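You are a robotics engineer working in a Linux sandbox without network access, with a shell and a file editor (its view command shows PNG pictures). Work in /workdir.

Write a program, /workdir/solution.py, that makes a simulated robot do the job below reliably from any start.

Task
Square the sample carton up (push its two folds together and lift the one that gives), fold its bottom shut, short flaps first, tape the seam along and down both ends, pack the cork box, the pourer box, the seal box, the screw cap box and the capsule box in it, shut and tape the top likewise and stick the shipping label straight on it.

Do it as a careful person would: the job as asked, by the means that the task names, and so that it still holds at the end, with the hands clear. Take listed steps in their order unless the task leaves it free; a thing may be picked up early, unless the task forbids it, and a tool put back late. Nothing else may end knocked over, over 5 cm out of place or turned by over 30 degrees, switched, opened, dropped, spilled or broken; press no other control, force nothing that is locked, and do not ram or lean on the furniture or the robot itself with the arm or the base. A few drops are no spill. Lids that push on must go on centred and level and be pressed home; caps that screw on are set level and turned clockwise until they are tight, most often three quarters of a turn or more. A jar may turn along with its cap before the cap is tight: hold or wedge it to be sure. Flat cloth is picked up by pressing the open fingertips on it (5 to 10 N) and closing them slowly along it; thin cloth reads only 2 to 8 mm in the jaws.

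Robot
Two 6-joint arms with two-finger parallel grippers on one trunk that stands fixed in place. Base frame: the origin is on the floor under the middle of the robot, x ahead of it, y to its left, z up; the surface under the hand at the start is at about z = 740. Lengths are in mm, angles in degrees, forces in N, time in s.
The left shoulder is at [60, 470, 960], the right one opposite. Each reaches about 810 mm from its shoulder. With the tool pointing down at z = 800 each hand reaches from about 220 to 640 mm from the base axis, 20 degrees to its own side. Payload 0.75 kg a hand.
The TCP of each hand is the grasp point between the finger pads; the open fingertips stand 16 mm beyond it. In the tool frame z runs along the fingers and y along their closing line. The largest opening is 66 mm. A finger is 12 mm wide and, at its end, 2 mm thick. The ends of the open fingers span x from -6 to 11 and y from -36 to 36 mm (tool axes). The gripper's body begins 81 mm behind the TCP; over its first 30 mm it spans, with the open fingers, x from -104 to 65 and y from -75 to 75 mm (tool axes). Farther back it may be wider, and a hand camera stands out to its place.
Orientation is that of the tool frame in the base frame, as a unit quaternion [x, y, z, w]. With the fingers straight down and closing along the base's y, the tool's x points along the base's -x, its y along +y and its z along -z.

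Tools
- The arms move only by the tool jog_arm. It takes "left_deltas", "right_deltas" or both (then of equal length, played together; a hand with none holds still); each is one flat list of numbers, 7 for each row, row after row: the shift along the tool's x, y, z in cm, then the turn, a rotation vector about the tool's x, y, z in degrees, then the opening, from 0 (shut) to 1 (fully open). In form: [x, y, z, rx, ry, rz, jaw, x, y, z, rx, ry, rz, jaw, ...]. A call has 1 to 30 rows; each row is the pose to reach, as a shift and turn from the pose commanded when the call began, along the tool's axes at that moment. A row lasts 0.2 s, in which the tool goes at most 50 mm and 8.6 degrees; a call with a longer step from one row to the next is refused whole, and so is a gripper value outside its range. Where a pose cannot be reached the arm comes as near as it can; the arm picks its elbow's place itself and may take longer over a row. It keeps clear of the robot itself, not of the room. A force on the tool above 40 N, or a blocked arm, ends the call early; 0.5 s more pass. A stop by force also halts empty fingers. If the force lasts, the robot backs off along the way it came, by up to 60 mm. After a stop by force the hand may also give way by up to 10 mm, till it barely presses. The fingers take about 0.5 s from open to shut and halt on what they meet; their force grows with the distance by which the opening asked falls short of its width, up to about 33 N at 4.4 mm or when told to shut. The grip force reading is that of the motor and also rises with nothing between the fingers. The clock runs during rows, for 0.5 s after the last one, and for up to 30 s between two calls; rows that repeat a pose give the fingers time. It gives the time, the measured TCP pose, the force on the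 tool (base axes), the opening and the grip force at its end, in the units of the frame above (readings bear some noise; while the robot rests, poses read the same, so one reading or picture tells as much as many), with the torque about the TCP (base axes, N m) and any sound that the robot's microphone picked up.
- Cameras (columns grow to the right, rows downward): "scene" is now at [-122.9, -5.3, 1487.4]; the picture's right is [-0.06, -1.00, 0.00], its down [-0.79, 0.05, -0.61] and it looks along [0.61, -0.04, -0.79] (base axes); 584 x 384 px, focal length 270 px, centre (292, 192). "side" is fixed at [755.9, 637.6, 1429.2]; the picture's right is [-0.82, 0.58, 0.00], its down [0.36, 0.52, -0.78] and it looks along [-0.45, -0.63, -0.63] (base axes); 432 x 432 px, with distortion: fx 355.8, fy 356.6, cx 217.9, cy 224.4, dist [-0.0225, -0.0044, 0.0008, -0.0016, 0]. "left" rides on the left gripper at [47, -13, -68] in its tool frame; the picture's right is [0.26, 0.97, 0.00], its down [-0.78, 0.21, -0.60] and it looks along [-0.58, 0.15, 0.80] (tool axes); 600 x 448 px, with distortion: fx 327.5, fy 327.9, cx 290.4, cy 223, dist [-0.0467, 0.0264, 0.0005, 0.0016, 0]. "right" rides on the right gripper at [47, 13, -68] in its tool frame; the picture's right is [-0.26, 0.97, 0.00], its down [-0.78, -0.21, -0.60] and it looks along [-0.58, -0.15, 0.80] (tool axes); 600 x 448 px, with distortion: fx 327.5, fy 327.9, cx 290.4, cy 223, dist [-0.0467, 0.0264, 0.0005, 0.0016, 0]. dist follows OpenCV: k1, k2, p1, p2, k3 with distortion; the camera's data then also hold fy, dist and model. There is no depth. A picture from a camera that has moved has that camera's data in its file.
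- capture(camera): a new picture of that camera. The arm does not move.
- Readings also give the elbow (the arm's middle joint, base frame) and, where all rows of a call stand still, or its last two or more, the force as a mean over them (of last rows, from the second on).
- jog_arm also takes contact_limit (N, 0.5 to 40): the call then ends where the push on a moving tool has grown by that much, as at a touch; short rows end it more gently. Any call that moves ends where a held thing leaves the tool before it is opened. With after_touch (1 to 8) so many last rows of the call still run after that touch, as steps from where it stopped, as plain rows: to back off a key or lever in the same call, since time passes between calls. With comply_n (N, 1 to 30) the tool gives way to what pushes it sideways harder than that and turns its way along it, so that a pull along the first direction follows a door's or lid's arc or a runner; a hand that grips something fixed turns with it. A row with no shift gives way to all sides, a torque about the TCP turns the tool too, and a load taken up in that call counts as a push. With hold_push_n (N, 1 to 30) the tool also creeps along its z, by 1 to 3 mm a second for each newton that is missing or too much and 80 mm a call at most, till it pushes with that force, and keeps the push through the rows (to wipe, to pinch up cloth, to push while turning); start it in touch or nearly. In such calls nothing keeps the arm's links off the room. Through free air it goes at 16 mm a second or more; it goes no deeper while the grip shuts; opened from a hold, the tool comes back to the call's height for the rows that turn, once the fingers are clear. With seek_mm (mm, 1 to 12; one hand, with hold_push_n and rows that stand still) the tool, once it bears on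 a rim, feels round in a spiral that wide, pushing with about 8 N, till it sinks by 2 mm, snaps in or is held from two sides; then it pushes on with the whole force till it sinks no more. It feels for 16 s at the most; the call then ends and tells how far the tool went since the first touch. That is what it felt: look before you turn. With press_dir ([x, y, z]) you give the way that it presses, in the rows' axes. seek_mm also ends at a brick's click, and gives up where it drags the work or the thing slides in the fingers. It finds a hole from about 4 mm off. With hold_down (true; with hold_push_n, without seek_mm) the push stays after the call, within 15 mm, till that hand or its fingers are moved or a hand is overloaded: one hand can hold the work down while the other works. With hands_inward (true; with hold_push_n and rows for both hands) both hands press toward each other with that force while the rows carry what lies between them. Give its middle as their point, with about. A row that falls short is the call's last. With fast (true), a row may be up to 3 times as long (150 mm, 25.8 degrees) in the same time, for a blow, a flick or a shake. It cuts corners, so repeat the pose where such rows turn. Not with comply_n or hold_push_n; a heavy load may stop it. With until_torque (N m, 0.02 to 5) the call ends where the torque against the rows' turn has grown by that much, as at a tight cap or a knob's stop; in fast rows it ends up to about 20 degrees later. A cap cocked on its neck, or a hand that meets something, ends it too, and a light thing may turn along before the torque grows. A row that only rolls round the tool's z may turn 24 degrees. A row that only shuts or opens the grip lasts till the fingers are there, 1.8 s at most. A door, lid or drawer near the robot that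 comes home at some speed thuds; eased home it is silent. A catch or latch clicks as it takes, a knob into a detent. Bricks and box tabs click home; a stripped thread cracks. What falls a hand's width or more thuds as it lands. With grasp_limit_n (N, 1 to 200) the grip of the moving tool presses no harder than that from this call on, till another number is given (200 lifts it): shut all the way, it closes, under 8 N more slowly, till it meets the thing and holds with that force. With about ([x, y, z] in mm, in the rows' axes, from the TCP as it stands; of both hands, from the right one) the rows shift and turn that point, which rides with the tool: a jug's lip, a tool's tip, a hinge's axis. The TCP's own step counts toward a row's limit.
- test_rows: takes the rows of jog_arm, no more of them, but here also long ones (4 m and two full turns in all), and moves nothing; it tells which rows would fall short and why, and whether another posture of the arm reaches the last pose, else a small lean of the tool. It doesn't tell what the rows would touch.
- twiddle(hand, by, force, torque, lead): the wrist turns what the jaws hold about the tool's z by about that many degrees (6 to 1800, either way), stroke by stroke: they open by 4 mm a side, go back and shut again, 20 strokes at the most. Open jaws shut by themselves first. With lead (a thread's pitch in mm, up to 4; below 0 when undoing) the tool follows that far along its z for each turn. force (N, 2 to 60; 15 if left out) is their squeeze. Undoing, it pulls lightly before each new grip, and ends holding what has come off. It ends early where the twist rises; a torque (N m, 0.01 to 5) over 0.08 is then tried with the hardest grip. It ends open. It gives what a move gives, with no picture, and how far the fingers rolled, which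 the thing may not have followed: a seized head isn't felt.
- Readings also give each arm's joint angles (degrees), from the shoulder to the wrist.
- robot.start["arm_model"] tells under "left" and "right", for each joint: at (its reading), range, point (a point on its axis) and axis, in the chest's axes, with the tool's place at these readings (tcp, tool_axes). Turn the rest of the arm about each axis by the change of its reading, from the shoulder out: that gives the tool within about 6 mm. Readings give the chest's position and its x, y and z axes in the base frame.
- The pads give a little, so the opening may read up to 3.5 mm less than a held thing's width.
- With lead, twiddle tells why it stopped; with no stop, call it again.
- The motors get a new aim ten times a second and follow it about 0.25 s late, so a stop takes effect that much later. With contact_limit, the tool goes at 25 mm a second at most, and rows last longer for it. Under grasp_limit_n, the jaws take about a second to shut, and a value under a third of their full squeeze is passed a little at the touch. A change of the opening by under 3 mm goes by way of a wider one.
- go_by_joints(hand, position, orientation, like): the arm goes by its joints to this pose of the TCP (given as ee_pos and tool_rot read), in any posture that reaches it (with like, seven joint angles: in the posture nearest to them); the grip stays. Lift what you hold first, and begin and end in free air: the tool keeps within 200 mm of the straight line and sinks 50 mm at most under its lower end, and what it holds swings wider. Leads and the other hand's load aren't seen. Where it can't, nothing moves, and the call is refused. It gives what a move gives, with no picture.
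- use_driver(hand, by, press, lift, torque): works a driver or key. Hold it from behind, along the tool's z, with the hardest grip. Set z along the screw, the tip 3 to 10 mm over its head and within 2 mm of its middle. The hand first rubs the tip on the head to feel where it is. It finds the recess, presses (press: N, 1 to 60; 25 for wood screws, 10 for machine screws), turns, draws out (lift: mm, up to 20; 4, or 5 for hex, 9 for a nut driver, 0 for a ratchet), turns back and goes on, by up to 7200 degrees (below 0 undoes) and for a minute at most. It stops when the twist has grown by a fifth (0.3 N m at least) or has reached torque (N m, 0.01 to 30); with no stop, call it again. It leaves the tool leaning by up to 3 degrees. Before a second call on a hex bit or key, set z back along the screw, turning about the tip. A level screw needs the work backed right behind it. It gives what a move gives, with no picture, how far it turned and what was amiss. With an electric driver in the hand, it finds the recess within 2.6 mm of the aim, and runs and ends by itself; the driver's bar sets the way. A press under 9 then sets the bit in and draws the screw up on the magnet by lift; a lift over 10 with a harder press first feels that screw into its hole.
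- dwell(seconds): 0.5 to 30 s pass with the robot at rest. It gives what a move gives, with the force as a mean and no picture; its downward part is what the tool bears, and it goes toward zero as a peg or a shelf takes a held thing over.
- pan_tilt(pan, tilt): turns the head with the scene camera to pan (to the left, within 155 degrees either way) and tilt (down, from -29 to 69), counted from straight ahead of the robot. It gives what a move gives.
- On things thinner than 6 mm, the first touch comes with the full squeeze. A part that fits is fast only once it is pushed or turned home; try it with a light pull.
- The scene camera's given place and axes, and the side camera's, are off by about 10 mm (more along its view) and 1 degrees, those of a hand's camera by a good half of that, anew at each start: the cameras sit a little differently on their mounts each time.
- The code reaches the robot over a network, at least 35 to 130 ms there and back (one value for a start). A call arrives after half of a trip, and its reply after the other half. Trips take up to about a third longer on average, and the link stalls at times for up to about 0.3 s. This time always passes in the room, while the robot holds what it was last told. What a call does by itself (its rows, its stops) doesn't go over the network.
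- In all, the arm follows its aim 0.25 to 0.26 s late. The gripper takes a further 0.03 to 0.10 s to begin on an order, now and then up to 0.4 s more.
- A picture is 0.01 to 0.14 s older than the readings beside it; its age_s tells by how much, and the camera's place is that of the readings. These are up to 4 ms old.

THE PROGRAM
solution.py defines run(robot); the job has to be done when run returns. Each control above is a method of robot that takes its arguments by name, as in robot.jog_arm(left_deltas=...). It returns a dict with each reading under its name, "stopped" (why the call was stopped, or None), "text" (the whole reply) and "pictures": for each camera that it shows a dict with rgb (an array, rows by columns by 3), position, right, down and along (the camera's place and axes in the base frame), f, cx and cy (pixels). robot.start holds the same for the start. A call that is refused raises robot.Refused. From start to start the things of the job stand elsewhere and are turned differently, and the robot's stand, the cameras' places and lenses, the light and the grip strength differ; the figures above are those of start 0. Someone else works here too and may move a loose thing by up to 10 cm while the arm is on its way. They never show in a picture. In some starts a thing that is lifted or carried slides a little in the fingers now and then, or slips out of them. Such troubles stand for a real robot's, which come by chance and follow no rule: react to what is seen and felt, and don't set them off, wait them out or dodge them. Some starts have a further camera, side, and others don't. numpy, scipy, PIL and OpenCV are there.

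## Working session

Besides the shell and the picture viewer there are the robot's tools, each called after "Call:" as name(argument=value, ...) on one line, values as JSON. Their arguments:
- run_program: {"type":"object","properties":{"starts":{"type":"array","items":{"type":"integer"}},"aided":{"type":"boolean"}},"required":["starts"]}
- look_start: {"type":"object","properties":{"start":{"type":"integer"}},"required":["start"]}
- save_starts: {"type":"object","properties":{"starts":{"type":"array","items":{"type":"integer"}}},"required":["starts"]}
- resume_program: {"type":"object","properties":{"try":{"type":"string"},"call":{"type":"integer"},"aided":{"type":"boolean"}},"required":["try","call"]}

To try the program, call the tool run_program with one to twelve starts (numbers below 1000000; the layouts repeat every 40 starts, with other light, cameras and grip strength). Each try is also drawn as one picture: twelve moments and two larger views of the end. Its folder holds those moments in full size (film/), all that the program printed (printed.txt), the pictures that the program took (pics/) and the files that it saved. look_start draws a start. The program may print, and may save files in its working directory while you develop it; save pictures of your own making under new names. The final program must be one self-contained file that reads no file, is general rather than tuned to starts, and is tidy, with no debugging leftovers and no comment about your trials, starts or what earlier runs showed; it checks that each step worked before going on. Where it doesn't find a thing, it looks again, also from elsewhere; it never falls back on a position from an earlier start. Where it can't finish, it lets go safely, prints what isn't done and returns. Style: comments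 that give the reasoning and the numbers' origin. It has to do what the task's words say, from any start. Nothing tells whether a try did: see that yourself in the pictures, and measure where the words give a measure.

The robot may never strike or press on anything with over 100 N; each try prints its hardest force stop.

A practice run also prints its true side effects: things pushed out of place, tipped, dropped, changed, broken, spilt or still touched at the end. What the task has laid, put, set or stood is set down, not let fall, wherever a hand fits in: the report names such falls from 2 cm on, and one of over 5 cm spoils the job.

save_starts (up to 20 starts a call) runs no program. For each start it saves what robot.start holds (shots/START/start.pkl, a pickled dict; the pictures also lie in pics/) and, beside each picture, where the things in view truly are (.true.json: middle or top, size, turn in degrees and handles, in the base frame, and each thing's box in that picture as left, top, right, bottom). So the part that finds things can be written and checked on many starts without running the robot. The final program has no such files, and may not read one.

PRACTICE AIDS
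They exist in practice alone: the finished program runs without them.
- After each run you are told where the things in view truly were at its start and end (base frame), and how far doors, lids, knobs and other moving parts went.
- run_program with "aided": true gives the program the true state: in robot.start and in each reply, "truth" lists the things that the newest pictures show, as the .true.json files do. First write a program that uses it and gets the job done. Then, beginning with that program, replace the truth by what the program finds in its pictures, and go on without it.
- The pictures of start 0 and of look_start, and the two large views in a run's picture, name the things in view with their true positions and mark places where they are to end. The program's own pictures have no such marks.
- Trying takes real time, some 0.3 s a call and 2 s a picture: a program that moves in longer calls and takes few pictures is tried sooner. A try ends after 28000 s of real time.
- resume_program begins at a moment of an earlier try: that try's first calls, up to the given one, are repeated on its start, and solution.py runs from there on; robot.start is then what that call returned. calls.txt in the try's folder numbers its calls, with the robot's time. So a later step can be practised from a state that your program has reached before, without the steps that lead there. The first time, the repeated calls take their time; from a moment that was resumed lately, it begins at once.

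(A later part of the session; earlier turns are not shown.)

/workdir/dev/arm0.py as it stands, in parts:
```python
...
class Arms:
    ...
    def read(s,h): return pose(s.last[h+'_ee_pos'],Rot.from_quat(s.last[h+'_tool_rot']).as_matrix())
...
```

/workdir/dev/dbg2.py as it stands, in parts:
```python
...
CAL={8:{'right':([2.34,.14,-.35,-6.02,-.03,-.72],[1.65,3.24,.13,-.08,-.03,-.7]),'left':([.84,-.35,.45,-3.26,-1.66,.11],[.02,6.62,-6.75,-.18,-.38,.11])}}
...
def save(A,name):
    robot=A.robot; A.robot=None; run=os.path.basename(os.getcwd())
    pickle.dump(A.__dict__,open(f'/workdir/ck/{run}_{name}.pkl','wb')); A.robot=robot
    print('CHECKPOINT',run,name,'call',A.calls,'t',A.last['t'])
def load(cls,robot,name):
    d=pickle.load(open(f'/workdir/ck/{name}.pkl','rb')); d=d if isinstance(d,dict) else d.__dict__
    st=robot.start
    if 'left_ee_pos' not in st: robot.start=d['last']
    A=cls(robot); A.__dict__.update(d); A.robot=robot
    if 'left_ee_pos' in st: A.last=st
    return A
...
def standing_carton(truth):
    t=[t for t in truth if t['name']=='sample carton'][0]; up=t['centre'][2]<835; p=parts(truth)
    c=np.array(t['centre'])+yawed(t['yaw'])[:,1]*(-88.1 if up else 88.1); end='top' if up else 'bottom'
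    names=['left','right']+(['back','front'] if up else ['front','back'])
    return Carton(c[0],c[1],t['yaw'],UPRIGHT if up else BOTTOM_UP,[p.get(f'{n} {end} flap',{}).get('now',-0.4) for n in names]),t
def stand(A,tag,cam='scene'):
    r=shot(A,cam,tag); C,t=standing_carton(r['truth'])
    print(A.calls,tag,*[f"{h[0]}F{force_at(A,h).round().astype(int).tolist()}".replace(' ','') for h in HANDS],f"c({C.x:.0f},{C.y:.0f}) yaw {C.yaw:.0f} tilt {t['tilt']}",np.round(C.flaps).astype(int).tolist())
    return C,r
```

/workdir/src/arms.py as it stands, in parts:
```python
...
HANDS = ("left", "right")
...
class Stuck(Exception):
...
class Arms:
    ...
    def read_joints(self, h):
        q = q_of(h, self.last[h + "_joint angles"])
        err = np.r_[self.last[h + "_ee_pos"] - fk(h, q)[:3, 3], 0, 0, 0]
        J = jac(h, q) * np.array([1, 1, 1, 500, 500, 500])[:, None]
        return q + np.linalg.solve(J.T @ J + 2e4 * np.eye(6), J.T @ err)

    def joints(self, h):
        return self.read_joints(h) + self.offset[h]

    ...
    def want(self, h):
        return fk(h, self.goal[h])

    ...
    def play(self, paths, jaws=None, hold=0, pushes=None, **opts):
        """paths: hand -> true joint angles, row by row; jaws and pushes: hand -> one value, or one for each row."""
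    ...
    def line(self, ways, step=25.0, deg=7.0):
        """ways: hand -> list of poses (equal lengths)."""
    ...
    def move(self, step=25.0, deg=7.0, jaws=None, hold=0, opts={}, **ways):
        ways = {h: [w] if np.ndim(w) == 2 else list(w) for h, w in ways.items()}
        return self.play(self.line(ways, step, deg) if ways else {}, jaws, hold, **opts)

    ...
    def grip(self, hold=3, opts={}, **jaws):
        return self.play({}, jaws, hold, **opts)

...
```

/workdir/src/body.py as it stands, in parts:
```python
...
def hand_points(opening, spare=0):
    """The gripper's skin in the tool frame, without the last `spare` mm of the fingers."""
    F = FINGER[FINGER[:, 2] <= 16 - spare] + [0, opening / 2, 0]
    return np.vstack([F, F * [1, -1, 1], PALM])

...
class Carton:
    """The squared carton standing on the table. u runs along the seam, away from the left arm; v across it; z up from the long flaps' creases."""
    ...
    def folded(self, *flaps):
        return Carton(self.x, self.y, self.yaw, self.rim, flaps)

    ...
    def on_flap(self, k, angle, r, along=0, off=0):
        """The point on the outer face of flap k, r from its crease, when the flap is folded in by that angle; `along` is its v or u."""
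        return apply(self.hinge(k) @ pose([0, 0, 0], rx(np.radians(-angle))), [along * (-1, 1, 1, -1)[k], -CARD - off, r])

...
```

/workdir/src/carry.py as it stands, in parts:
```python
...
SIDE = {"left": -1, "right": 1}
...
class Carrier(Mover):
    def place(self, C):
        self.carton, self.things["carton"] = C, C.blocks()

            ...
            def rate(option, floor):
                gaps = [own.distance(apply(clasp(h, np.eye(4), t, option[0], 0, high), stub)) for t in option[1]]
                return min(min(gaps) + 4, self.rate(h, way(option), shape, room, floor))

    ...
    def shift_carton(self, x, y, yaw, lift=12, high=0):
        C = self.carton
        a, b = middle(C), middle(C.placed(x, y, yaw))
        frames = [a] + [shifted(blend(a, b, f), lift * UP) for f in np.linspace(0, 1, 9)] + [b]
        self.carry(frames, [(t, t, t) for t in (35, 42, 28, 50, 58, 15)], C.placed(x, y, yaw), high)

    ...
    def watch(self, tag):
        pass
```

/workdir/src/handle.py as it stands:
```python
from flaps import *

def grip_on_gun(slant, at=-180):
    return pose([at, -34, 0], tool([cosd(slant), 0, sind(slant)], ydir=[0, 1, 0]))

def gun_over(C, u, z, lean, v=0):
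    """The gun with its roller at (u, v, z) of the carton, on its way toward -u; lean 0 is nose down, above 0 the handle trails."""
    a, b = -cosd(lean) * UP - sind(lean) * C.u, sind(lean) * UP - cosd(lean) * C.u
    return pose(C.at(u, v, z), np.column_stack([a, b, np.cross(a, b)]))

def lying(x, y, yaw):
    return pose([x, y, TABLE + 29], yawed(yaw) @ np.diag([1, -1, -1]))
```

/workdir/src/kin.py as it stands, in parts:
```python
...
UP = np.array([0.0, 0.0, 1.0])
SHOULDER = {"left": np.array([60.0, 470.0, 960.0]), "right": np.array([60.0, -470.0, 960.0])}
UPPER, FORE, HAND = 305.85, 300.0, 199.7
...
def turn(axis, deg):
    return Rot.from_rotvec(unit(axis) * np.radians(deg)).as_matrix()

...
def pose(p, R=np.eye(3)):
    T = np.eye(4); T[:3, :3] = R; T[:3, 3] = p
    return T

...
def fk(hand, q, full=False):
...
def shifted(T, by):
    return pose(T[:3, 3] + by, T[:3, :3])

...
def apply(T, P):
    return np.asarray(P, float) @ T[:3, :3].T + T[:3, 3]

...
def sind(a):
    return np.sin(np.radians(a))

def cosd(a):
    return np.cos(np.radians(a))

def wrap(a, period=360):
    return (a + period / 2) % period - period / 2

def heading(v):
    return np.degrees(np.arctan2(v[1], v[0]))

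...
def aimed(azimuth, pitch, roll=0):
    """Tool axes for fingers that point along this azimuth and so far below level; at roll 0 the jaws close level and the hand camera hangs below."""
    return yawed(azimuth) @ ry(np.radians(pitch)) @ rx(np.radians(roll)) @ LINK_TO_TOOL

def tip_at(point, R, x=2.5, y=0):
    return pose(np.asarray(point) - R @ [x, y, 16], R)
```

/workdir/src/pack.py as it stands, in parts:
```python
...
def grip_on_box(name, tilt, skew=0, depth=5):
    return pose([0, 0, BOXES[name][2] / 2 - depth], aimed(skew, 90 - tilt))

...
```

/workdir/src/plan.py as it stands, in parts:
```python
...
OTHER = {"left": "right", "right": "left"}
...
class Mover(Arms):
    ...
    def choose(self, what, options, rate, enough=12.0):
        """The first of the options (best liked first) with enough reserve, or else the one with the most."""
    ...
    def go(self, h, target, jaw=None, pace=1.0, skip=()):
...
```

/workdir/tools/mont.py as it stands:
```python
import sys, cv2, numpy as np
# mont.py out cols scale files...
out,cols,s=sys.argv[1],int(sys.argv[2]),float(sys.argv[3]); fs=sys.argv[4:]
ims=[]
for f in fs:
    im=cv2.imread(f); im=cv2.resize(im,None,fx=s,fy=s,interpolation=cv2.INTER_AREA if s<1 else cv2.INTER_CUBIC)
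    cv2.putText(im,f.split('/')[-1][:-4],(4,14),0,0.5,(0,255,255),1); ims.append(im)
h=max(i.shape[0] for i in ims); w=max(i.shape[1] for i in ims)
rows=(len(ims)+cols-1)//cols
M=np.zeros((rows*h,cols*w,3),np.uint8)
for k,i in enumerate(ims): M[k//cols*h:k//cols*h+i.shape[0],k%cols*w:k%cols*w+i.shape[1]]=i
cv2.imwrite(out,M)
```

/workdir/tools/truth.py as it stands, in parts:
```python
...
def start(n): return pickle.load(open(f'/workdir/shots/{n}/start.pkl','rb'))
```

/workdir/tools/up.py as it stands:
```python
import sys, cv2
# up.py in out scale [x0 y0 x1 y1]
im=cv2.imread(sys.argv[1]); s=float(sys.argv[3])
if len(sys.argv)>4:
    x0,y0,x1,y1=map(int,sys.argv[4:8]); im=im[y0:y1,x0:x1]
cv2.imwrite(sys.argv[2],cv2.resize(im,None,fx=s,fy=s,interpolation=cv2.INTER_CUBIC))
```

```bash
cd /workdir; cat > tmp/a50.py <<'E'
import sys; sys.path[:0]=['/workdir/dev']
from dbg2 import *
from scipy.optimize import least_squares
np.set_printoptions(precision=2)
L=pickle.load(open('runs/050_start8/log.pkl','rb'))
for h,n in (('left','capsule'),('right','cork')):
    D=[]
    for e in L:
        if e['tag']!=n: continue
        t=[t for t in e['truth'] if t['name'].startswith(n)][0]
        D.append((e['raw'][h],np.array(t['centre']),t['yaw'],t['tilt']))
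    prev=[D[0][0]]+[d[0] for d in D[:-1]]
    def model(p,q,qp):
        off=np.radians(p[:6]); b=p[6:9]; rb=p[9:12]; g=p[12:18]; sh=p[18:21]; sc=p[21:27]; bl=p[27:33]
        s=sag(h,q); s=s/np.radians([1,1.2,.4,.5,.2,1])
        T=fk(h,q+off+np.radians(g)*s+sc*0.01*(q-np.mean([d[0] for d in D],0))+np.radians(bl)*np.sign(q-qp))
        B=T@pose(b,Rot.from_rotvec(np.radians(rb)).as_matrix())
        B[:3,3]+=sh
        return B
    R0=inv(grip_on_box(n,0 if h=='left' else 15))[:3,:3] if False else None
    from pack import grip_on_box
    G=inv(grip_on_box(n,0 if h=='left' else 15,depth=15))
    def res(x,free):
        p=np.zeros(33); p[free]=x; r=[]
        for (q,c,yaw,tilt),qp in zip(D,prev):
            B=model(p,q,qp)@pose([0,0,0],G[:3,:3])
            ax=B[:3,0]; w=np.hypot(*ax[:2])
            r+=[*(B[:3,3]-c),wrap(heading(ax)-yaw,180)*w,np.degrees(np.arccos(abs(B[2,2])))-min(tilt,180-tilt)]
        return np.r_[r,0.02*x]
    base=list(range(12))
    for name,free in (('const',base),('+shift',base+[18,19,20]),('+grav',base+[13,14,15,16]),('+scale',base+list(range(21,27))),('+backlash',base+list(range(27,33))),('grav+shift',base+[13,14,15,16,18,19,20]),('all',list(range(33)))):
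        s=least_squares(res,np.zeros(len(free)),args=(free,)); r=s.fun[:5*len(D)].reshape(-1,5)
        print(h,name,'rms',np.sqrt((r**2).mean(0)),'\n   ',s.x)
    print(CAL[8][h])
E
python3 tmp/a50.py
```

```text
left const rms [0.66 1.07 0.86 0.32 0.43] 
    [ 0.79 -0.91  1.2  -3.19 -1.7   0.37 -6.96 -0.32  4.4   0.22  0.15  0.39]
left +shift rms [0.38 0.36 0.55 0.31 0.35] 
    [ 1.05 -0.52  0.41 -3.25 -1.78  0.51 -6.91 -0.12  5.55 -0.04  0.01  0.53 -4.76  1.76 -0.44]
left +grav rms [0.63 1.   0.65 0.34 0.47] 
    [ 0.81 -0.9   1.62 -3.27 -1.55  0.41 -6.99 -0.28  4.21  0.26  0.16  0.41 -0.1   0.68 -0.38  0.02]
left +scale rms [0.47 0.67 0.7  0.35 0.42] 
    [ 0.86 -1.24  1.36 -3.26 -1.73  0.4  -6.98 -0.25  6.23  0.04  0.05  0.45  0.86  0.51 -0.07 -0.45 -0.02  0.18]
left +backlash rms [0.61 0.91 0.84 0.32 0.42] 
    [ 0.84 -0.93  1.2  -3.24 -1.65  0.42 -6.96 -0.38  4.58  0.24  0.11  0.4   0.08  0.03  0.02  0.02  0.05  0.03]
left grav+shift rms [0.33 0.39 0.53 0.31 0.34] 
    [ 1.05 -0.27  0.47 -3.26 -1.73  0.52 -6.91 -0.11  5.27  0.04  0.02  0.54  0.16  0.17  0.05 -0.01 -4.76  1.81 -0.13]
left all rms [0.3  0.38 0.53 0.31 0.34] 
    [ 1.05  0.09  0.22 -3.24 -1.77  0.52 -6.87 -0.1   5.42  0.02  0.03  0.52 -0.    0.39  0.02  0.12 -0.03  0.   -5.37  2.29  0.41 -0.19  0.14  0.06 -0.11  0.13  0.16  0.    0.01  0.01  0.02 -0.03  0.02]
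([0.84, -0.35, 0.45, -3.26, -1.66, 0.11], [0.02, 6.62, -6.75, -0.18, -0.38, 0.11])
right const rms [1.18 0.75 0.61 0.35 0.39] 
    [ 2.35  0.41 -0.46 -5.95 -0.22 -0.21 -1.37  0.04  0.99 -0.19 -0.48 -0.22]
right +shift rms [0.49 0.32 0.5  0.3  0.35] 
    [ 1.88  0.46 -0.35 -6.   -0.01 -0.42 -1.36 -0.1  -0.36 -0.39 -0.47 -0.43 -2.11  4.27 -0.01]
right +grav rms [1.14 0.78 0.55 0.36 0.43] 
    [ 2.35  0.05 -0.44 -5.94 -0.35 -0.21 -1.35  0.06  1.37 -0.16 -0.47 -0.22 -0.25 -0.12 -0.02  0.06]
right +scale rms [0.89 0.71 0.64 0.34 0.36] 
    [ 2.38  0.64 -0.65 -6.03 -0.11 -0.21 -1.42 -0.02 -0.14 -0.21 -0.46 -0.15 -0.61  0.31  0.46  0.14  0.02 -0.03]
right +backlash rms [1.04 0.73 0.64 0.33 0.39] 
    [ 2.36  0.48 -0.52 -5.95 -0.16 -0.19 -1.37  0.1   0.67 -0.19 -0.47 -0.23 -0.05  0.04  0.07  0.03 -0.04  0.09]
right grav+shift rms [0.45 0.34 0.44 0.31 0.34] 
    [ 1.92 -0.07 -0.19 -5.99 -0.01 -0.43 -1.33 -0.09 -0.59 -0.37 -0.45 -0.4  -0.32  0.04 -0.02  0.07 -1.49  4.43 -1.41]
right all rms [0.42 0.32 0.41 0.3  0.35] 
    [ 1.94 -0.57  0.01 -5.98  0.   -0.41 -1.29 -0.04 -0.86 -0.36 -0.45 -0.41  0.   -0.81  0.24  0.09  0.01 -0.   -1.14  4.51 -1.77  0.01 -0.46 -0.09 -0.1   0.1  -0.07 -0.01 -0.02  0.01  0.05 -0.02  0.1 ]
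([2.34, 0.14, -0.35, -6.02, -0.03, -0.72], [1.65, 3.24, 0.13, -0.08, -0.03, -0.7])
```

```bash
cd /workdir
python3 - <<'E'
import re
p='/workdir/src/kin.py'; s=open(p).read()
s=s.replace('''SHOULDER = {"left": np.array([60.0, 470.0, 960.0]), "right": np.array([60.0, -470.0, 960.0])}''','''RATED_SHOULDER = {"left": np.array([60.0, 470.0, 960.0]), "right": np.array([60.0, -470.0, 960.0])}
SHOULDER = dict(RATED_SHOULDER)''')
open(p,'w').write(s)
p='/workdir/src/arms.py'; s=open(p).read()
s=s.replace('''err = np.r_[self.last[h + "_ee_pos"] - fk(h, q)[:3, 3], 0, 0, 0]''','''err = np.r_[self.last[h + "_ee_pos"] + SHOULDER[h] - RATED_SHOULDER[h] - fk(h, q)[:3, 3], 0, 0, 0]''')
s=s.replace('''    def joints(self, h):''','''    def recalibrate(self, h, offset, shift):
        self.goal[h] = self.goal[h] + offset - self.offset[h]
        self.sent[h] = shifted(self.sent[h], RATED_SHOULDER[h] + shift - SHOULDER[h])
        self.offset[h], SHOULDER[h] = offset, RATED_SHOULDER[h] + shift

    def joints(self, h):''')
open(p,'w').write(s)
p='/workdir/dev/dbg2.py'; s=open(p).read()
s=s.replace("LOG=[]","TRUE={8:{'left':([1.05,-.52,.41,-3.25,-1.78,1.0],[-4.76,1.76,-.44]),'right':([1.88,.46,-.35,-6.0,-.01,-.85],[-2.11,4.27,0])}}\ndef recal(A,n=8):\n    for h in HANDS: A.recalibrate(h,np.radians(TRUE[n][h][0]),np.array(TRUE[n][h][1]))\nLOG=[]")
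s=s.replace("pickle.dump(A.__dict__,open","pickle.dump({**A.__dict__,'_sh':dict(SHOULDER)},open")
s=s.replace("A=cls(robot); A.__dict__.update(d)","A=cls(robot); SHOULDER.update(d.pop('_sh',{})); A.__dict__.update(d)")
open(p,'w').write(s)
E
cat runs/049_start8/solution.py; cat runs/049_start8/printed.txt | head -60; cat tmp/e5.py | head -60; cat runs/024_start8/solution.py
```

```text
import sys; sys.path[:0]=['/workdir/dev']
from dbg2 import *
from handle import *
def run(robot):
    A=load(Folder,robot,'048_start8_end'); A.calls=557
    for n in BOXES: A.things.pop(n)
    A.shift_carton(355,-95,-83,high=10)
    C,r=stand(A,'start'); A.place(C.folded(0,0,0,0)); save(A,'pre')
    Folder.watch=lambda A,tag: stand(A,tag)
    A.fold_short_flaps(); C,r=stand(A,'s'); A.place(C.folded(86,86,26,26)); save(A,'short')
    A.fold_long_flaps(); save(A,'end')
  plan carry the carton (180, (35, 35, 35)) 26.8
  plan carry the carton (0, (35, 35, 35)) 28.9
564 start lF[2,-3,-2] rF[0,1,-1] c(358,-94) yaw -84 tilt 90 [-1, 0, 1, -1]
CHECKPOINT 049_start8 pre call 564 t 797.9
  plan fold a short flap 0 16.8
  plan fold a short flap 1 29.0
570 50 lF[0,4,2] rF[1,-6,2] c(363,-94) yaw -82 tilt 90 [38, 38, 1, -1]
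573 down lF[1,0,2] rF[0,0,1] c(362,-96) yaw -81 tilt 90 [88, 98, 1, -1]
575 fork lF[1,0,2] rF[1,2,1] c(362,-96) yaw -81 tilt 90 [89, 98, 1, -1]
577 15 lF[0,1,2] rF[0,-1,1] c(361,-97) yaw -83 tilt 90 [85, 94, 1, 4]
579 30 lF[0,2,1] rF[0,-3,2] c(360,-97) yaw -86 tilt 90 [85, 86, 11, 14]
581 45 lF[1,3,1] rF[-1,-7,3] c(365,-99) yaw -90 tilt 90 [85, 84, 20, 28]
583 58 lF[1,4,2] rF[-1,-9,4] c(369,-100) yaw -94 tilt 90 [86, 86, 32, 39]
call 584 stopped in row 6 (right hand): the arm was blocked; the commanded pose is now the measured one []
Traceback (most recent call last):
  File "solution.py", line 10, in run
    A.fold_short_flaps(); C,r=stand(A,'s'); A.place(C.folded(86,86,26,26)); save(A,'short')
    ~~~~~~~~~~~~~~~~~~^^
  File "/workdir/src/flaps.py", line 46, in fold_short_flaps
    self.stroke(forked, over, [(58, 85)], step=15)
    ~~~~~~~~~~~^^^^^^^^^^^^^^^^^^^^^^^^^^^^^^^^^^^
  File "/workdir/src/flaps.py", line 27, in stroke
    raise Stuck(f"a flap does not give: {stopped}")
arms.Stuck: a flap does not give: stopped in row 6 (right hand): the arm was blocked; the commanded pose is now the measured one
from e4 import *
K={'left':1,'right':-1}
def strad(S,h,phi,r,off=0,pitch=30,side=-1,dv=0):
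    """inner finger on the short flap, jaws astride the long flap on `side` (-1 near)"""
    p=np.radians(phi); k=K[h]; t=np.radians(pitch); o=3.2+off
    R=S.R@tool([k*np.cos(t),0,-np.sin(t)],xdir=[-k,0,-1])
    return tip(S.W(k*(-122+r*np.sin(p)-o*np.cos(p)),side*88+dv,183+r*np.cos(p)+o*np.sin(p)),R,x=np.interp(phi,[20,50],[-4,9]))
def about(S,T,deg,side=-1):
    c=S.W(0,side*86.5,186.5); return pose(c,turn(S.R[:,0],side*deg))@pose(-c)@T
if __name__=='__main__':
    S=Up((398,-126),-93); Fi=pose(S.W(0,-85,136),S.R@rx(np.radians(-90)))
    def rep(tag,h,T,fl,op):
        pl=tube_plates(Fi,90,fl); P=hand_points(T,op,False); d={k:box_distance(P,*b).min() for k,b in pl.items()}; k=sorted(d,key=d.get)[:3]
        print(tag,h,[(a,round(d[a])) for a in k],[np.degrees(q).round() for q in ik_all(h,T) if margin(q)>0 and abs(q[3])<2.5])
    for h in HANDS:
        for a,r in ((0,72),(45,66),(92,52)): rep(a,h,strad(S,h,a,r),{'left bottom':a,'right bottom':a},66)
        for b in (30,45,60): rep(b,h,about(S,strad(S,h,92,52),b),{'left bottom':93,'right bottom':93,'front bottom':b},3)
    h='right'
    for b in (0,30,60): rep(b,h,about(S,strad(S,h,85,52,side=1),b,1),{'left bottom':88,'right bottom':88,'back bottom':b},3)
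def press(S,phi,r=62,u=-60,pitch=50,off=0):
    """left hand open, near finger on the near long flap"""
    p=np.radians(phi); t=np.radians(pitch); o=3.2+off
    R=S.R@tool([np.cos(t),0,-np.sin(t)],xdir=[-1,0,-1])
    return tip(S.W(u,-86.5+r*np.sin(p)-o*np.cos(p)+33,186.5+r*np.cos(p)+o*np.sin(p)),R,x=9)
import sys; sys.path[:0]=['/workdir/dev','/workdir/tmp']
from e5 import *
def run(robot):
    A=load(robot,'020_start8_end'); A.calls=86
    S=Up((405,-121),-94)
    A.move(right=[S.short('right',90,r=72),strad(S,'right',98,56,dv=88)],step=6,deg=3,jaws={'right':[1,1,.9,.8,.6,.4,.2,0]},hold=3); S=now(state(A,'right low'))
    A.move(left=[S.short('left',60),S.short('left',40,off=12),shift(strad(S,'left',0,60,off=25,pitch=38,dv=88),[0,0,0])],step=12); S=now(state(A,'left off'))
    A.move(left=[strad(S,'left',0,60,off=25,pitch=38),strad(S,'left',40,60,off=3,pitch=38)],step=12); state(A,'astride')
    A.move(left=[strad(S,'left',a,r,pitch=38) for a,r in ((60,56),(80,50),(100,46))],step=6); S=now(state(A,'down'))
    T=strad(S,'left',100,46,pitch=38)
    A.move(left=T,jaws={'left':[.8,.6,.4,.2,0]},hold=7); state(A,f'grip'); print(A.opening('left'))
    save(A,'grip')
    for b in (10,20,32,44,52):
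        s=A.move(left=about(S,T,b),deg=4); state(A,b,lim=0.1)
        if s: break
    print(A.opening('left'))
    shot(A,'side')
    save(A,'end')
```

```bash
cd /workdir; cat > src/flaps.py <<'E'
from pack import *

FINGER_U = 73.0
# The outer fingertip's way over a long flap: (distance from the seam, height over the crease, roll of the hand).
COMB = [(119.5, -8, 0), (110, 4, 10), (100, 15, 20), (89, 25, 30), (76, 25, 30), (64, 32, 30), (51, 40, 28)]
SWEEP = [(119.5, -8, 0), (112, 22, 0), (100, 52, 0), (85, 53, 0), (68, 50, 0), (51, 40, 0)]

def astride(C, h, style, angle, r, off=0):
    """Jaws astride a long flap, the inner fingertip on the short flap at this hand's end.
    With `over` the hand is upside down. Either way the finger's lower edge slopes by 11 degrees."""
    s, (side, over) = SIDE[h], style
    R = aimed(C.yaw + 90 + 90 * s, 30 if over else 26, 180 * over)
    return tip_at(C.on_flap(s > 0, angle, r, side * WIDTH / 2, off), R, x=np.interp(angle, [20, 50], [9, -4] if over else [-4, 9]))

def combing(C, h, style, v, z, roll, opening=66):
    s, (side, over) = SIDE[h], style
    R = turn(C.u, side * roll) @ aimed(C.yaw + 90 + 90 * s, 30 if over else 26, 180 * over)
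    return tip_at(C.at(s * FINGER_U, side * v, z), R, x=-4 if over else 9, y=opening / 2 * np.sign(side * C.v @ R[:, 1]))

def arc(roll, r=53):
    return [(WIDTH / 2 - r * sind(a) + CARD * cosd(a), r * cosd(a) + CARD * sind(a), roll * (92 - a) / 47) for a in (55, 65, 75, 84, 92)]

def on_both_flaps(C, angle, opening, u=-25, off=0):
    r = (WIDTH / 2 - opening / 2 + CARD * cosd(angle)) / sind(angle)
    return tip_at(C.at(u, 0, r * cosd(angle) + CARD * sind(angle) + off), aimed(C.yaw, 52), x=9)

class Folder(Packer):
    def fold_way(self, C, h, style, first):
        return ([astride(C, h, style, 0, 66, 35), astride(C, h, style, 50, 58)]
                + [combing(C, h, style, *p) for p in (COMB + arc(28) if first else SWEEP + arc(0)) + [(50, 75, 0)]])

    def stroke(self, styles, stops, **kw):
        if self.move(**{h: [astride(self.carton, h, styles[h], *stop) for stop in stops] for h in HANDS}, **kw):
            raise Stuck("a short flap does not give")

    def comb(self, h, style, stops, **kw):
        if self.move(**{h: [combing(self.carton, h, style, *stop) for stop in stops]}, **kw):
            raise Stuck("a long flap does not give")

    def fold_flaps(self, first="left", side=-1):
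        C, room, style, second = self.carton, self.room(["carton"]), {}, OTHER[first]
        for h, s in ((first, side), (second, -side)):
            style[h] = self.choose("fold the flaps", ((s, 0), (s, 1)), lambda o, floor: self.rate(h, self.fold_way(C, h, o, h == first), hand_points(66), room, floor))
            self.go(h, astride(C, h, style[h], 0, 66, 35), jaw=1.0)
        self.stroke(style, [(0, 66, 4)], step=12)
        self.stroke(style, [(a, np.interp(a, [0, 100], [66, 49])) for a in range(10, 101, 10)], step=6)
        self.watch("down")
        self.grip(**{second: [0.75, 0.5, 0.3, 0.15, 0]}, hold=2)
        self.watch("clamp")
        self.comb(first, style[first], COMB[:5], step=6, deg=4)
        self.watch("30")
        self.comb(first, style[first], COMB[5:], step=6, deg=4)
        self.watch("45")
        self.comb(first, style[first], arc(28), step=6, deg=4)
        self.watch("92")
        rest = [combing(C, first, style[first], 33, 3, 0, 66 * jaw) for jaw in np.linspace(1, 0, 6)]
        self.play(self.line({first: rest}), {first: np.linspace(1, 0, 6)}, pushes={first: np.linspace([0, 0, 0], [0, 0, -8], 6)})
        self.grip(**{second: 1.0})
        self.watch("swap")
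        self.comb(second, style[second], SWEEP, step=8)
        self.watch("45")
        self.comb(second, style[second], arc(0), step=6)
        self.watch("92")
        self.play({}, pushes={first: np.linspace([0, 0, -8], [0, 0, 0], 3)})
        self.move(**{h: [shifted(self.want(h), 75 * UP + 40 * SIDE[h] * C.u)] for h in HANDS}, step=15)
        self.watch("off")
        self.place(C.folded(87, 87, 48, 48))
E
cat > tmp/s1.py <<'E'
import sys; sys.path[:0]=['/workdir/dev']
from dbg2 import *
from handle import *
class R: start=pickle.load(open('/workdir/shots/8/start.pkl','rb'))
A=Folder(R); room=A.room()
for x,y,yaw in [(360,-100,-83),(360,-100,-90),(360,-100,-75),(360,-110,-65),(370,-130,-55),(370,-160,-45),(380,-140,-45),(345,-45,-80),(360,0,-90)]:
    for rim in (UPRIGHT,BOTTOM_UP):
        C=Carton(x,y,yaw,rim); out=[]
        for h in HANDS:
            for first in (1,0):
                out.append(f"{h[0]}{'C' if first else 'S'} "+' '.join('%4.0f'%A.rate(h,A.fold_way(C,h,(s,o),first),hand_points(66),room) for s in (-1,1) for o in (0,1)))
        print(x,y,yaw,int(rim),' | '.join(out))
E
python3 tmp/s1.py
```

```text
360 -100 -83 104 lC   17   21  -51   21 | lS   17   20   28   26 | rC   18   23   -5   33 | rS   18   23   32   33
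360 -100 -83 187 lC   18   16    3   12 | lS   18   16   27   25 | rC   29   30   12   43 | rS   29   30   42   43
360 -100 -90 104 lC   26   28   -3   24 | lS   26   28   24   24 | rC    1    2  -57   37 | rS    1    2   27   37
360 -100 -90 187 lC   28   26   16   19 | lS   28   26   33   33 | rC   15   18    9   41 | rS   15   18   46   48
360 -100 -75 104 lC    4   13  -51   -1 | lS    4   13   20   17 | rC   22   38    1   28 | rS   22   41   27   28
360 -100 -75 187 lC    8    4  -50    3 | lS    8    4   17   15 | rC   40   41   16   37 | rS   40   43   36   37
360 -110 -65 104 lC  -51  -50  -50  -50 | lS  -51  -50    1    5 | rC   26   32    6   21 | rS   26   35   20   21
360 -110 -65 187 lC  -50  -50  -50  -51 | lS  -50  -51    2  -53 | rC   31   31   19   21 | rS   31   33   22   21
370 -130 -55 104 lC  -53  -52   -4   -4 | lS   13  -18   -4   -4 | rC   25   25  -10   -9 | rS   27   29  -10   -9
370 -130 -55 187 lC  -52  -53   -3   -3 | lS    9    7   -3  -53 | rC   19   19  -71  -71 | rS   20   22  -71  -71
370 -160 -45 104 lC  -57  -29   20   15 | lS    3  -29   19   15 | rC   15   16  -74  -73 | rS   17   19  -74  -73
370 -160 -45 187 lC   10    6   14   13 | lS   22   21   14   13 | rC    8    8  -75  -74 | rS    8   10  -75  -74
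380 -140 -45 104 lC  -55  -21   18   15 | lS   13  -21   18   14 | rC   14   14  -75  -75 | rS   17   19  -75  -75
380 -140 -45 187 lC    1    5   12   11 | lS   21   19   12   11 | rC    7    7  -76  -76 | rS    9   11  -76  -76
345 -45 -80 104 lC    7   10  -54   18 | lS    7   10   23   26 | rC   21   29   -3   31 | rS   21   29   30   31
345 -45 -80 187 lC   18   14  -55   14 | lS   18   14   27   24 | rC   40   42   15   40 | rS   40   42   39   40
360 0 -90 104 lC   15   17  -53   32 | lS   15   17   32   32 | rC   15   17  -53   32 | rS   15   17   32   32
360 0 -90 187 lC   28   31   11   29 | lS   28   31   42   41 | rC   28   31   11   29 | rS   28   31   42   41
```

```bash
cd /workdir; cat > solution.py <<'E'
import sys; sys.path[:0]=['/workdir/dev']
from dbg2 import *
from handle import *
def run(robot):
    A=load(Folder,robot,'049_start8_pre'); A.calls=564; recal(A)
    C,r=stand(A,'start'); A.place(C.folded(0,0,0,0))
    A.shift_carton(370,-160,-45,high=10)
    C,r=stand(A,'start'); A.place(C.folded(0,0,0,0)); save(A,'pre')
    Folder.watch=lambda A,tag: stand(A,tag)
    A.fold_flaps('left',1); C,r=stand(A,'s'); save(A,'end')
E
cat runs/041_start8/solution.py; cat runs/041_start8/printed.txt; cat runs/037_start8/solution.py; cat runs/043_start8/solution.py
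```

```text
import sys; sys.path[:0]=['/workdir/dev']
from dbg2 import *
from handle import *
def run(robot):
    A=load(Mover,robot,'037_start8_end'); A.calls=321
    C,r=state(A,'start'); A.things['carton']=C.blocks()
    g=pose([0,5,0])@grip_on_gun(36.5,-193); A.point['right']=inv(g)[:3,3]; N=8
    def to(*ws,cams=()):
        s=A.trace('right',[(gun_over(C,u,z,l,0)@g,fu*C.u+fz*UP) for u,z,l,fu,fz in ws],step=7)
        for c in cams: r=shot(A,c)
        P=apply(inv(C.T),(A.tcp('right')@inv(g))[:3,3])
        print(A.calls,ws[-1],P.round(),(force_at(A,'right')@C.T[:3,:3]).round(1),A.opening('right'))
    to((150,-65,58,0,0),(137,-65,58,0,0),(137,-65,58,-N,0)); to((137,-35,58,-N,0)); to((137,-8,58,-N,0))
    to((137,-8,58,0,0),(141,8,45,0,0),(130,22,20,0,0),(112,22,0,0,0),(110,15,0,0,0),(110,15,0,0,-N))
    to((40,15,0,0,-N)); to((-30,15,-10,0,-N)); to((-110,15,-20,0,-N),cams=('scene',))
    to((-110,15,-20,0,0),(-120,21,-35,0,0),(-138,14,-55,0,0),(-143,-8,-70,0,0),(-137,-10,-72,0,0),(-137,-10,-72,N,0))
    to((-137,-35,-72,N,0)); to((-137,-65,-72,N,0),cams=('scene',))
    to((-137,-65,-72,0,0),(-140,-68,-60,0,0)); to((-143,-68,-48,0,0)); to((-146,-68,-38,0,0),cams=('scene',)); to((-170,-68,-38,0,0));to((-200,-68,-38,0,0)); to((-230,-40,-38,0,0),cams=('scene',))
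    state(A,'end'); save(A,'end')
322 start lF[-8,12,3] rF[1,1,1] c[360, -160, 876] yaw -45.6 tilt 0.1 th 89.7 [90, 90, 90, 90]
323 (137, -65, 58, -8, 0) [130.   6. -47.] [-8.6  0.5  2.3] 22.9
call 324 None ['heard: rip']
324 (137, -35, 58, -8, 0) [127. -14. -11.] [-7.  -3.7  4.5] 23.2
call 325 None ['heard: rip']
325 (137, -8, 58, -8, 0) [103. -12.  32.] [-14.5  -2.    4.5] 22.9
call 327 None ['heard: rip']
327 (110, 15, 0, 0, -8) [116.  -4.  14.] [ 0.5 -0.8 -7.7] 21.7
call 328 None ['heard: rip, rip']
328 (40, 15, 0, 0, -8) [53. -6. 13.] [ 1.2 -1.3 -7.2] 21.7
call 329 None ['heard: rip, rip']
329 (-30, 15, -10, 0, -8) [-15.  -8.  14.] [ 1.3 -1.8 -6.8] 21.7
call 330 None ['heard: rip, rip']
331 (-110, 15, -20, 0, -8) [-98.  -5.  12.] [ 1.4 -0.5 -8.9] 22.3
call 333 None ['heard: rip']
333 (-137, -10, -72, 8, 0) [-128.   -7.   11.] [ 8.5 -1.5  3.4] 22.6
call 334 None ['heard: rip']
334 (-137, -35, -72, 8, 0) [-127.   -6.  -27.] [10.  -0.8  0.9] 22.6
336 (-137, -65, -72, 8, 0) [-128.   -6.  -58.] [ 9.9 -0.8  0.8] 22.6
337 (-140, -68, -60, 0, 0) [-138.   -0.  -65.] [ 0.1 -0.2  0.5] 22.6
338 (-143, -68, -48, 0, 0) [-143.    1.  -64.] [-0.4 -0.3  1.1] 22.6
340 (-146, -68, -38, 0, 0) [-146.    1.  -65.] [-0.2 -0.1  0.8] 22.6
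341 (-170, -68, -38, 0, 0) [-169.    1.  -64.] [-0.2 -0.3  1.1] 22.6
342 (-200, -68, -38, 0, 0) [-199.    1.  -64.] [-0.2 -0.3  1. ] 22.6
call 343 None ['heard: snap']
344 (-230, -40, -38, 0, 0) [-225.    5.  -31.] [0.2 0.1 1.7] 22.6
345 end lF[-8,11,3] rF[1,4,1] c[356, -162, 876] yaw -47.4 tilt 0.3 th 89.6 [90, 90, 90, 90]
CHECKPOINT 041_start8 end call 345 t 410.1
import sys; sys.path[:0]=['/workdir/dev']
from dbg2 import *
from handle import *
def run(robot):
    A=load(Mover,robot,'036_start8_end'); A.calls=301
    C,r=state(A,'start'); A.things['carton']=C.blocks(); del A.things['gun']
    g=grip_on_gun(36.5,-187); A.held['right']=apply(inv(g),skin(GUN,30)); A.load['right']=(3,apply(inv(g),[-110,-50,0]))
    def to(u,z,l,cams=('scene',),step=6):
        s=A.move(right=gun_over(C,u,z,l,-30)@g,step=step,deg=4)
        for c in cams: r=shot(A,c)
        P=apply(inv(C.T),(A.tcp('right')@inv(g))[:3,3]); print(A.calls,(u,z,l),P.round(),gun_state(A,r,g)); return s
    A.go('right',gun_over(C,165,-65,45,-30)@g,pace=.7); to(155,-65,45,('right','scene')); save(A,'pre')
    for w in ((137,-65,45),(128,-65,45),(128,-45,45),(120,-45,45),(120,-20,45)): to(*w)
    to(160,-20,45,('right','scene'))
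    state(A,'end'); save(A,'end')
import sys; sys.path[:0]=['/workdir/dev']
from dbg2 import *
from handle import *
def run(robot):
    A=load(Carrier,robot,'041_start8_end'); A.calls=345
    C,r=state(A,'start'); true_things(A,r['truth']); A.place(C)
    A.load['left']=None; A.move(left=shifted(A.want('left'),40*UP)); A.go('left',REST['left'])
    g=pose([0,5,0])@grip_on_gun(36.5,-193); A.held['right']=apply(inv(g),skin(GUN,30))
    G=lying(478,-603,14)@pose([142,52,0]); T=G@pose([0,3,0])@grip_on_gun(52,-190)
    A.go('right',shifted(T,95*UP),pace=.8); shot(A,'right')
    A.move(right=shifted(T,2*UP),step=10); r=shot(A,'right'); print(gun_state(A,r,pose([0,3,0])@grip_on_gun(52,-190)))
    A.load['right']=None; A.held['right']=np.zeros((0,3)); A.point['right']=np.array([0,0,16.]); A.grip(right=.8); A.move(right=shifted(T,60*UP))
    A.things['gun']=[(G@T,s) for T,s in GUN]
    C,r=state(A,'gun down'); print([t for t in r['truth'] if 'gun' in t['name']]); A.place(C); save(A,'gun')
    A.go('right',pose(C.at(300,0,20),aimed(C.yaw+180,25,180))); shot(A,'right')
    Carrier.watch=lambda A,tag: state(A,tag)
    A.shift_carton(360,-110,-82); C,r=state(A,'shifted'); A.place(C); true_things(A,r['truth']); save(A,'shifted')
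    A.overturn(360,-110,-82); C,r=state(A,'flipped'); A.place(C); shot(A,'side')
    del Carrier.watch
    save(A,'end')
```

Call:
resume_program(try="049_start8", call=564, aided=true)

```text
start 8: the program crashed; ended at 846 s after 25 calls; force stops 1, the hardest at 40 N; side effects: sample carton back top is still touched; sample carton right top is still touched; sample carton front top is still touched; sample carton left top is still touched; picture: runs/051_start8/film.png
truly, at the start (base frame, mm): sample carton middle [445.0, -165.0, 742.0], turned -90.0 degrees; cork box middle [326.0, 32.0, 759.0], turned -162.0 degrees; sample carton inside top [400.0, -165.0, 828.0], turned -90.0 degrees; pourer box middle [420.0, 50.0, 760.0], turned -93.0 degrees; seal box middle [342.0, 160.0, 757.0], turned -141.0 degrees; screw cap box middle [372.0, 253.0, 758.0], turned -11.0 degrees; capsule box middle [498.0, 204.0, 760.0], turned -21.0 degrees; shipping label middle [605.0, 60.0, 815.0], turned -90.0 degrees; sample carton left bottom flap middle [355.0, -130.0, 749.0], turned to 0.0 degrees (shut 90.0, open 0.0); sample carton front bottom flap middle [351.0, -165.0, 742.0], turned to 0.0 degrees (shut 90.0, open 0.0); sample carton left wall middle [445.0, -130.0, 749.0], turned to 2.0 degrees (shut 90.0, open 0.0); sample carton left top flap middle [535.0, -130.0, 749.0], turned to 0.0 degrees (shut 90.0, open 0.0); sample carton back bottom flap middle [351.0, -335.0, 752.0], turned to 0.0 degrees (shut 90.0, open 0.0); sample carton front top flap middle [539.0, -165.0, 742.0], turned to 0.0 degrees (shut 90.0, open 0.0); sample carton back wall middle [445.0, -335.0, 752.0], turned to 178.0 degrees (shut 90.0, open 0.0); sample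 carton right bottom flap middle [355.0, -370.0, 745.0], turned to -0.0 degrees (shut 90.0, open 0.0)
truly, at the end (base frame, mm): sample carton middle [442.0, -82.0, 788.0], turned -35.0 degrees; cork box middle [428.0, -186.0, 795.0], turned 143.0 degrees; sample carton inside top [387.0, -161.0, 777.0], turned -35.0 degrees; pourer box middle [441.0, -172.0, 830.0], turned -37.0 degrees; seal box middle [362.0, -96.0, 780.0], turned -38.0 degrees; capsule box middle [339.0, -127.0, 836.0], turned -38.0 degrees; shipping label middle [605.0, 60.0, 815.0], turned -90.0 degrees; sample carton front top flap middle [452.0, -67.0, 879.0], turned to 20.2 degrees (shut 90.0, open 0.0); sample carton left top flap middle [338.0, -88.0, 868.0], turned to 82.9 degrees (shut 90.0, open 0.0); sample carton back top flap middle [355.0, -195.0, 940.0], turned to -16.8 degrees (shut 90.0, open 0.0); sample carton back wall middle [344.0, -211.0, 849.0], turned to 87.8 degrees (shut 90.0, open 0.0); sample carton right top flap middle [468.0, -177.0, 862.0], turned to 90.5 degrees (shut 90.0, open 0.0); sample carton left wall middle [293.0, -77.0, 819.0], turned to 92.2 degrees (shut 90.0, open 0.0); sample carton right wall middle [493.0, -217.0, 819.0], turned to 92.2 degrees (shut 90.0, open 0.0); label feeder middle [631.0, 60.0, 777.0], turned -90.0 degrees; red tape gun middle [480.0, -609.0, 769.0], turned 14.0 degrees
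truly, parts that move: sample carton left bottom flap turns from 90 (shut) to 0 (open) degrees: 0 at the start, 0 to 89.7 on the way, 89.7 at the end; sample carton front bottom flap turns from 90 (shut) to 0 (open) degrees: 0 at the start, 0 to 89.6 on the way, 89.6 at the end; sample carton left wall turns from 90 (shut) to 0 (open) degrees: 2 at the start, 2 to 92.2 on the way, 92.2 at the end; sample carton left top flap turns from 90 (shut) to 0 (open) degrees: 0 at the start, -1.4 to 87.3 on the way, 82.9 at the end; sample carton back bottom flap turns from 90 (shut) to 0 (open) degrees: 0 at the start, 0 to 0 on the way, 0 at the end; sample carton front top flap turns from 90 (shut) to 0 (open) degrees: 0 at the start, -1.3 to 20.5 on the way, 20.2 at the end; sample carton back wall turns from 90 (shut) to 0 (open) degrees: 178 at the start, 87.8 to 178 on the way, 87.8 at the end; sample carton right bottom flap turns from 90 (shut) to 0 (open) degrees: -0 at the start, -0 to 89.7 on the way, 89.7 at the end
565 start lF[2,-3,-2] rF[0,1,-1] c(358,-94) yaw -84 tilt 90 [-1, 0, 1, -1]
  plan carry the carton (0, (58, 58, 58)) 11.0
  plan carry the carton (0, (35, 35, 35)) 12.2
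572 start lF[1,-1,0] rF[0,0,0] c(373,-163) yaw -46 tilt 90 [-1, 0, 1, -1]
CHECKPOINT 051_start8 pre call 572 t 813.7
  plan fold the flaps (1, 0) 19.5
  plan fold the flaps (-1, 0) 16.5
577 down lF[1,-1,2] rF[0,0,2] c(372,-163) yaw -47 tilt 90 [83, 91, 1, -1]
579 clamp lF[1,-1,1] rF[0,0,1] c(373,-162) yaw -46 tilt 90 [84, 91, 0, -1]
581 30 lF[7,-2,0] rF[0,0,1] c(373,-162) yaw -46 tilt 90 [87, 91, 0, 11]
583 45 lF[7,-2,-2] rF[0,-1,1] c(366,-164) yaw -43 tilt 91 [81, 91, 0, 13]
585 92 lF[8,1,2] rF[0,-1,1] c(365,-164) yaw -43 tilt 90 [79, 91, 0, 10]
588 swap lF[3,11,-5] rF[0,-8,3] c(371,-162) yaw -36 tilt 90 [81, 94, -2, 0]
call 589 stopped in row 18 (right hand): the force on the tool passed its limit at 40 N (the readings are from after the stop); the commanded pose is now the measured one []
Traceback (most recent call last):
  File "solution.py", line 10, in run
    A.fold_flaps('left',1); C,r=stand(A,'s'); save(A,'end')
    ~~~~~~~~~~~~^^^^^^^^^^
  File "/workdir/src/flaps.py", line 60, in fold_flaps
    self.comb(second, style[second], SWEEP, step=8)
    ~~~~~~~~~^^^^^^^^^^^^^^^^^^^^^^^^^^^^^^^^^^^^^^
  File "/workdir/src/flaps.py", line 38, in comb
    raise Stuck("a long flap does not give")
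arms.Stuck: a long flap does not give
```

```bash
cd /workdir; cat > tmp/lg.py <<'E'
import sys; sys.path[:0]=['/workdir/dev']
from dbg2 import *
from handle import *
L=pickle.load(open(f'runs/{sys.argv[1]}/log.pkl','rb'))
for e in L:
    C,t=standing_carton(e['truth'])
    out=[]
    for b in e['truth']:
        if b['name'].endswith(' box'): out.append(f"{b['name'][:4]} {(apply(inv(C.T),b['centre'])+[0,0,C.rim]).round().astype(int).tolist()} t{b['tilt']}")
    print(e['tag'],t['centre'],'; '.join(out))
E
python3 tmp/lg.py 051_start8; cat tools/pick.sh; ls runs/051_start8/pics | tail; ls runs/051_start8/film
```

```text
start [446.0, -85.0, 794.0] cork [54, -5, 27] t1; pour [55, 0, 66] t1; seal [-54, 40, 25] t1; caps [-53, -27, 63] t1
start [436.0, -102.0, 794.0] cork [51, -6, 27] t1; pour [53, -1, 66] t1; seal [-56, 40, 25] t1; caps [-55, -26, 63] t1
down [436.0, -103.0, 794.0] cork [53, -5, 27] t0; pour [55, 0, 66] t0; seal [-56, 40, 25] t0; caps [-53, -26, 63] t0
clamp [436.0, -101.0, 793.0] cork [52, -6, 27] t0; pour [54, -1, 66] t0; seal [-55, 40, 25] t0; caps [-55, -26, 63] t0
30 [436.0, -101.0, 794.0] cork [52, -6, 27] t1; pour [54, -1, 66] t1; seal [-55, 40, 25] t1; caps [-55, -26, 63] t1
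45 [426.0, -100.0, 795.0] cork [51, -6, 27] t1; pour [53, -1, 66] t1; seal [-56, 40, 26] t1; caps [-55, -26, 64] t1
92 [425.0, -100.0, 793.0] cork [52, -6, 26] t0; pour [54, -1, 66] t0; seal [-55, 39, 25] t0; caps [-54, -27, 63] t0
swap [423.0, -91.0, 792.0] cork [51, -6, 26] t0; pour [53, 0, 65] t0; seal [-56, 39, 24] t0; caps [-56, -27, 64] t0
#!/bin/bash
# pick.sh cam "sed-list" scale x0 y0 x1 y1 [keep]: crops (counted over the newest run's pictures of that camera, start's excluded)
cd /workdir; P=$(ls -d runs/* | tail -1)/pics; [ -z "$8" ] && rm -f tmp/c_*
for f in $(ls $P/*_$1.png | grep -v /000_ | tac | sed -n "$2"); do python3 tools/up.py $f tmp/c_$1_$(basename $f) $3 $4 $5 $6 $7; done; python3 tools/mont.py tmp/a.png ${COLS:-3} 1 tmp/c_*.png
670_scene.json
670_scene.png
672_scene.json
672_scene.png
674_scene.json
674_scene.png
676_scene.json
676_scene.png
679_scene.json
679_scene.png
00_778s.png
01_798s.png
02_798s.png
03_814s.png
04_826s.png
05_828s.png
06_828s.png
07_831s.png
08_833s.png
09_836s.png
10_841s.png
11_846s.png
```

```bash
cd /workdir; ls runs/051_start8/pics/*_scene.png | tail -9; COLS=3 tools/pick.sh scene '3,8p' 3 260 90 440 250; python3 - <<'E'
from PIL import Image
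im=Image.open('/workdir/runs/051_start8/film/06_828s.png'); print(im.size)
E
```

```text
runs/051_start8/pics/655_scene.png
runs/051_start8/pics/656_scene.png
runs/051_start8/pics/663_scene.png
runs/051_start8/pics/668_scene.png
runs/051_start8/pics/670_scene.png
runs/051_start8/pics/672_scene.png
runs/051_start8/pics/674_scene.png
runs/051_start8/pics/676_scene.png
runs/051_start8/pics/679_scene.png
(640, 400)
```

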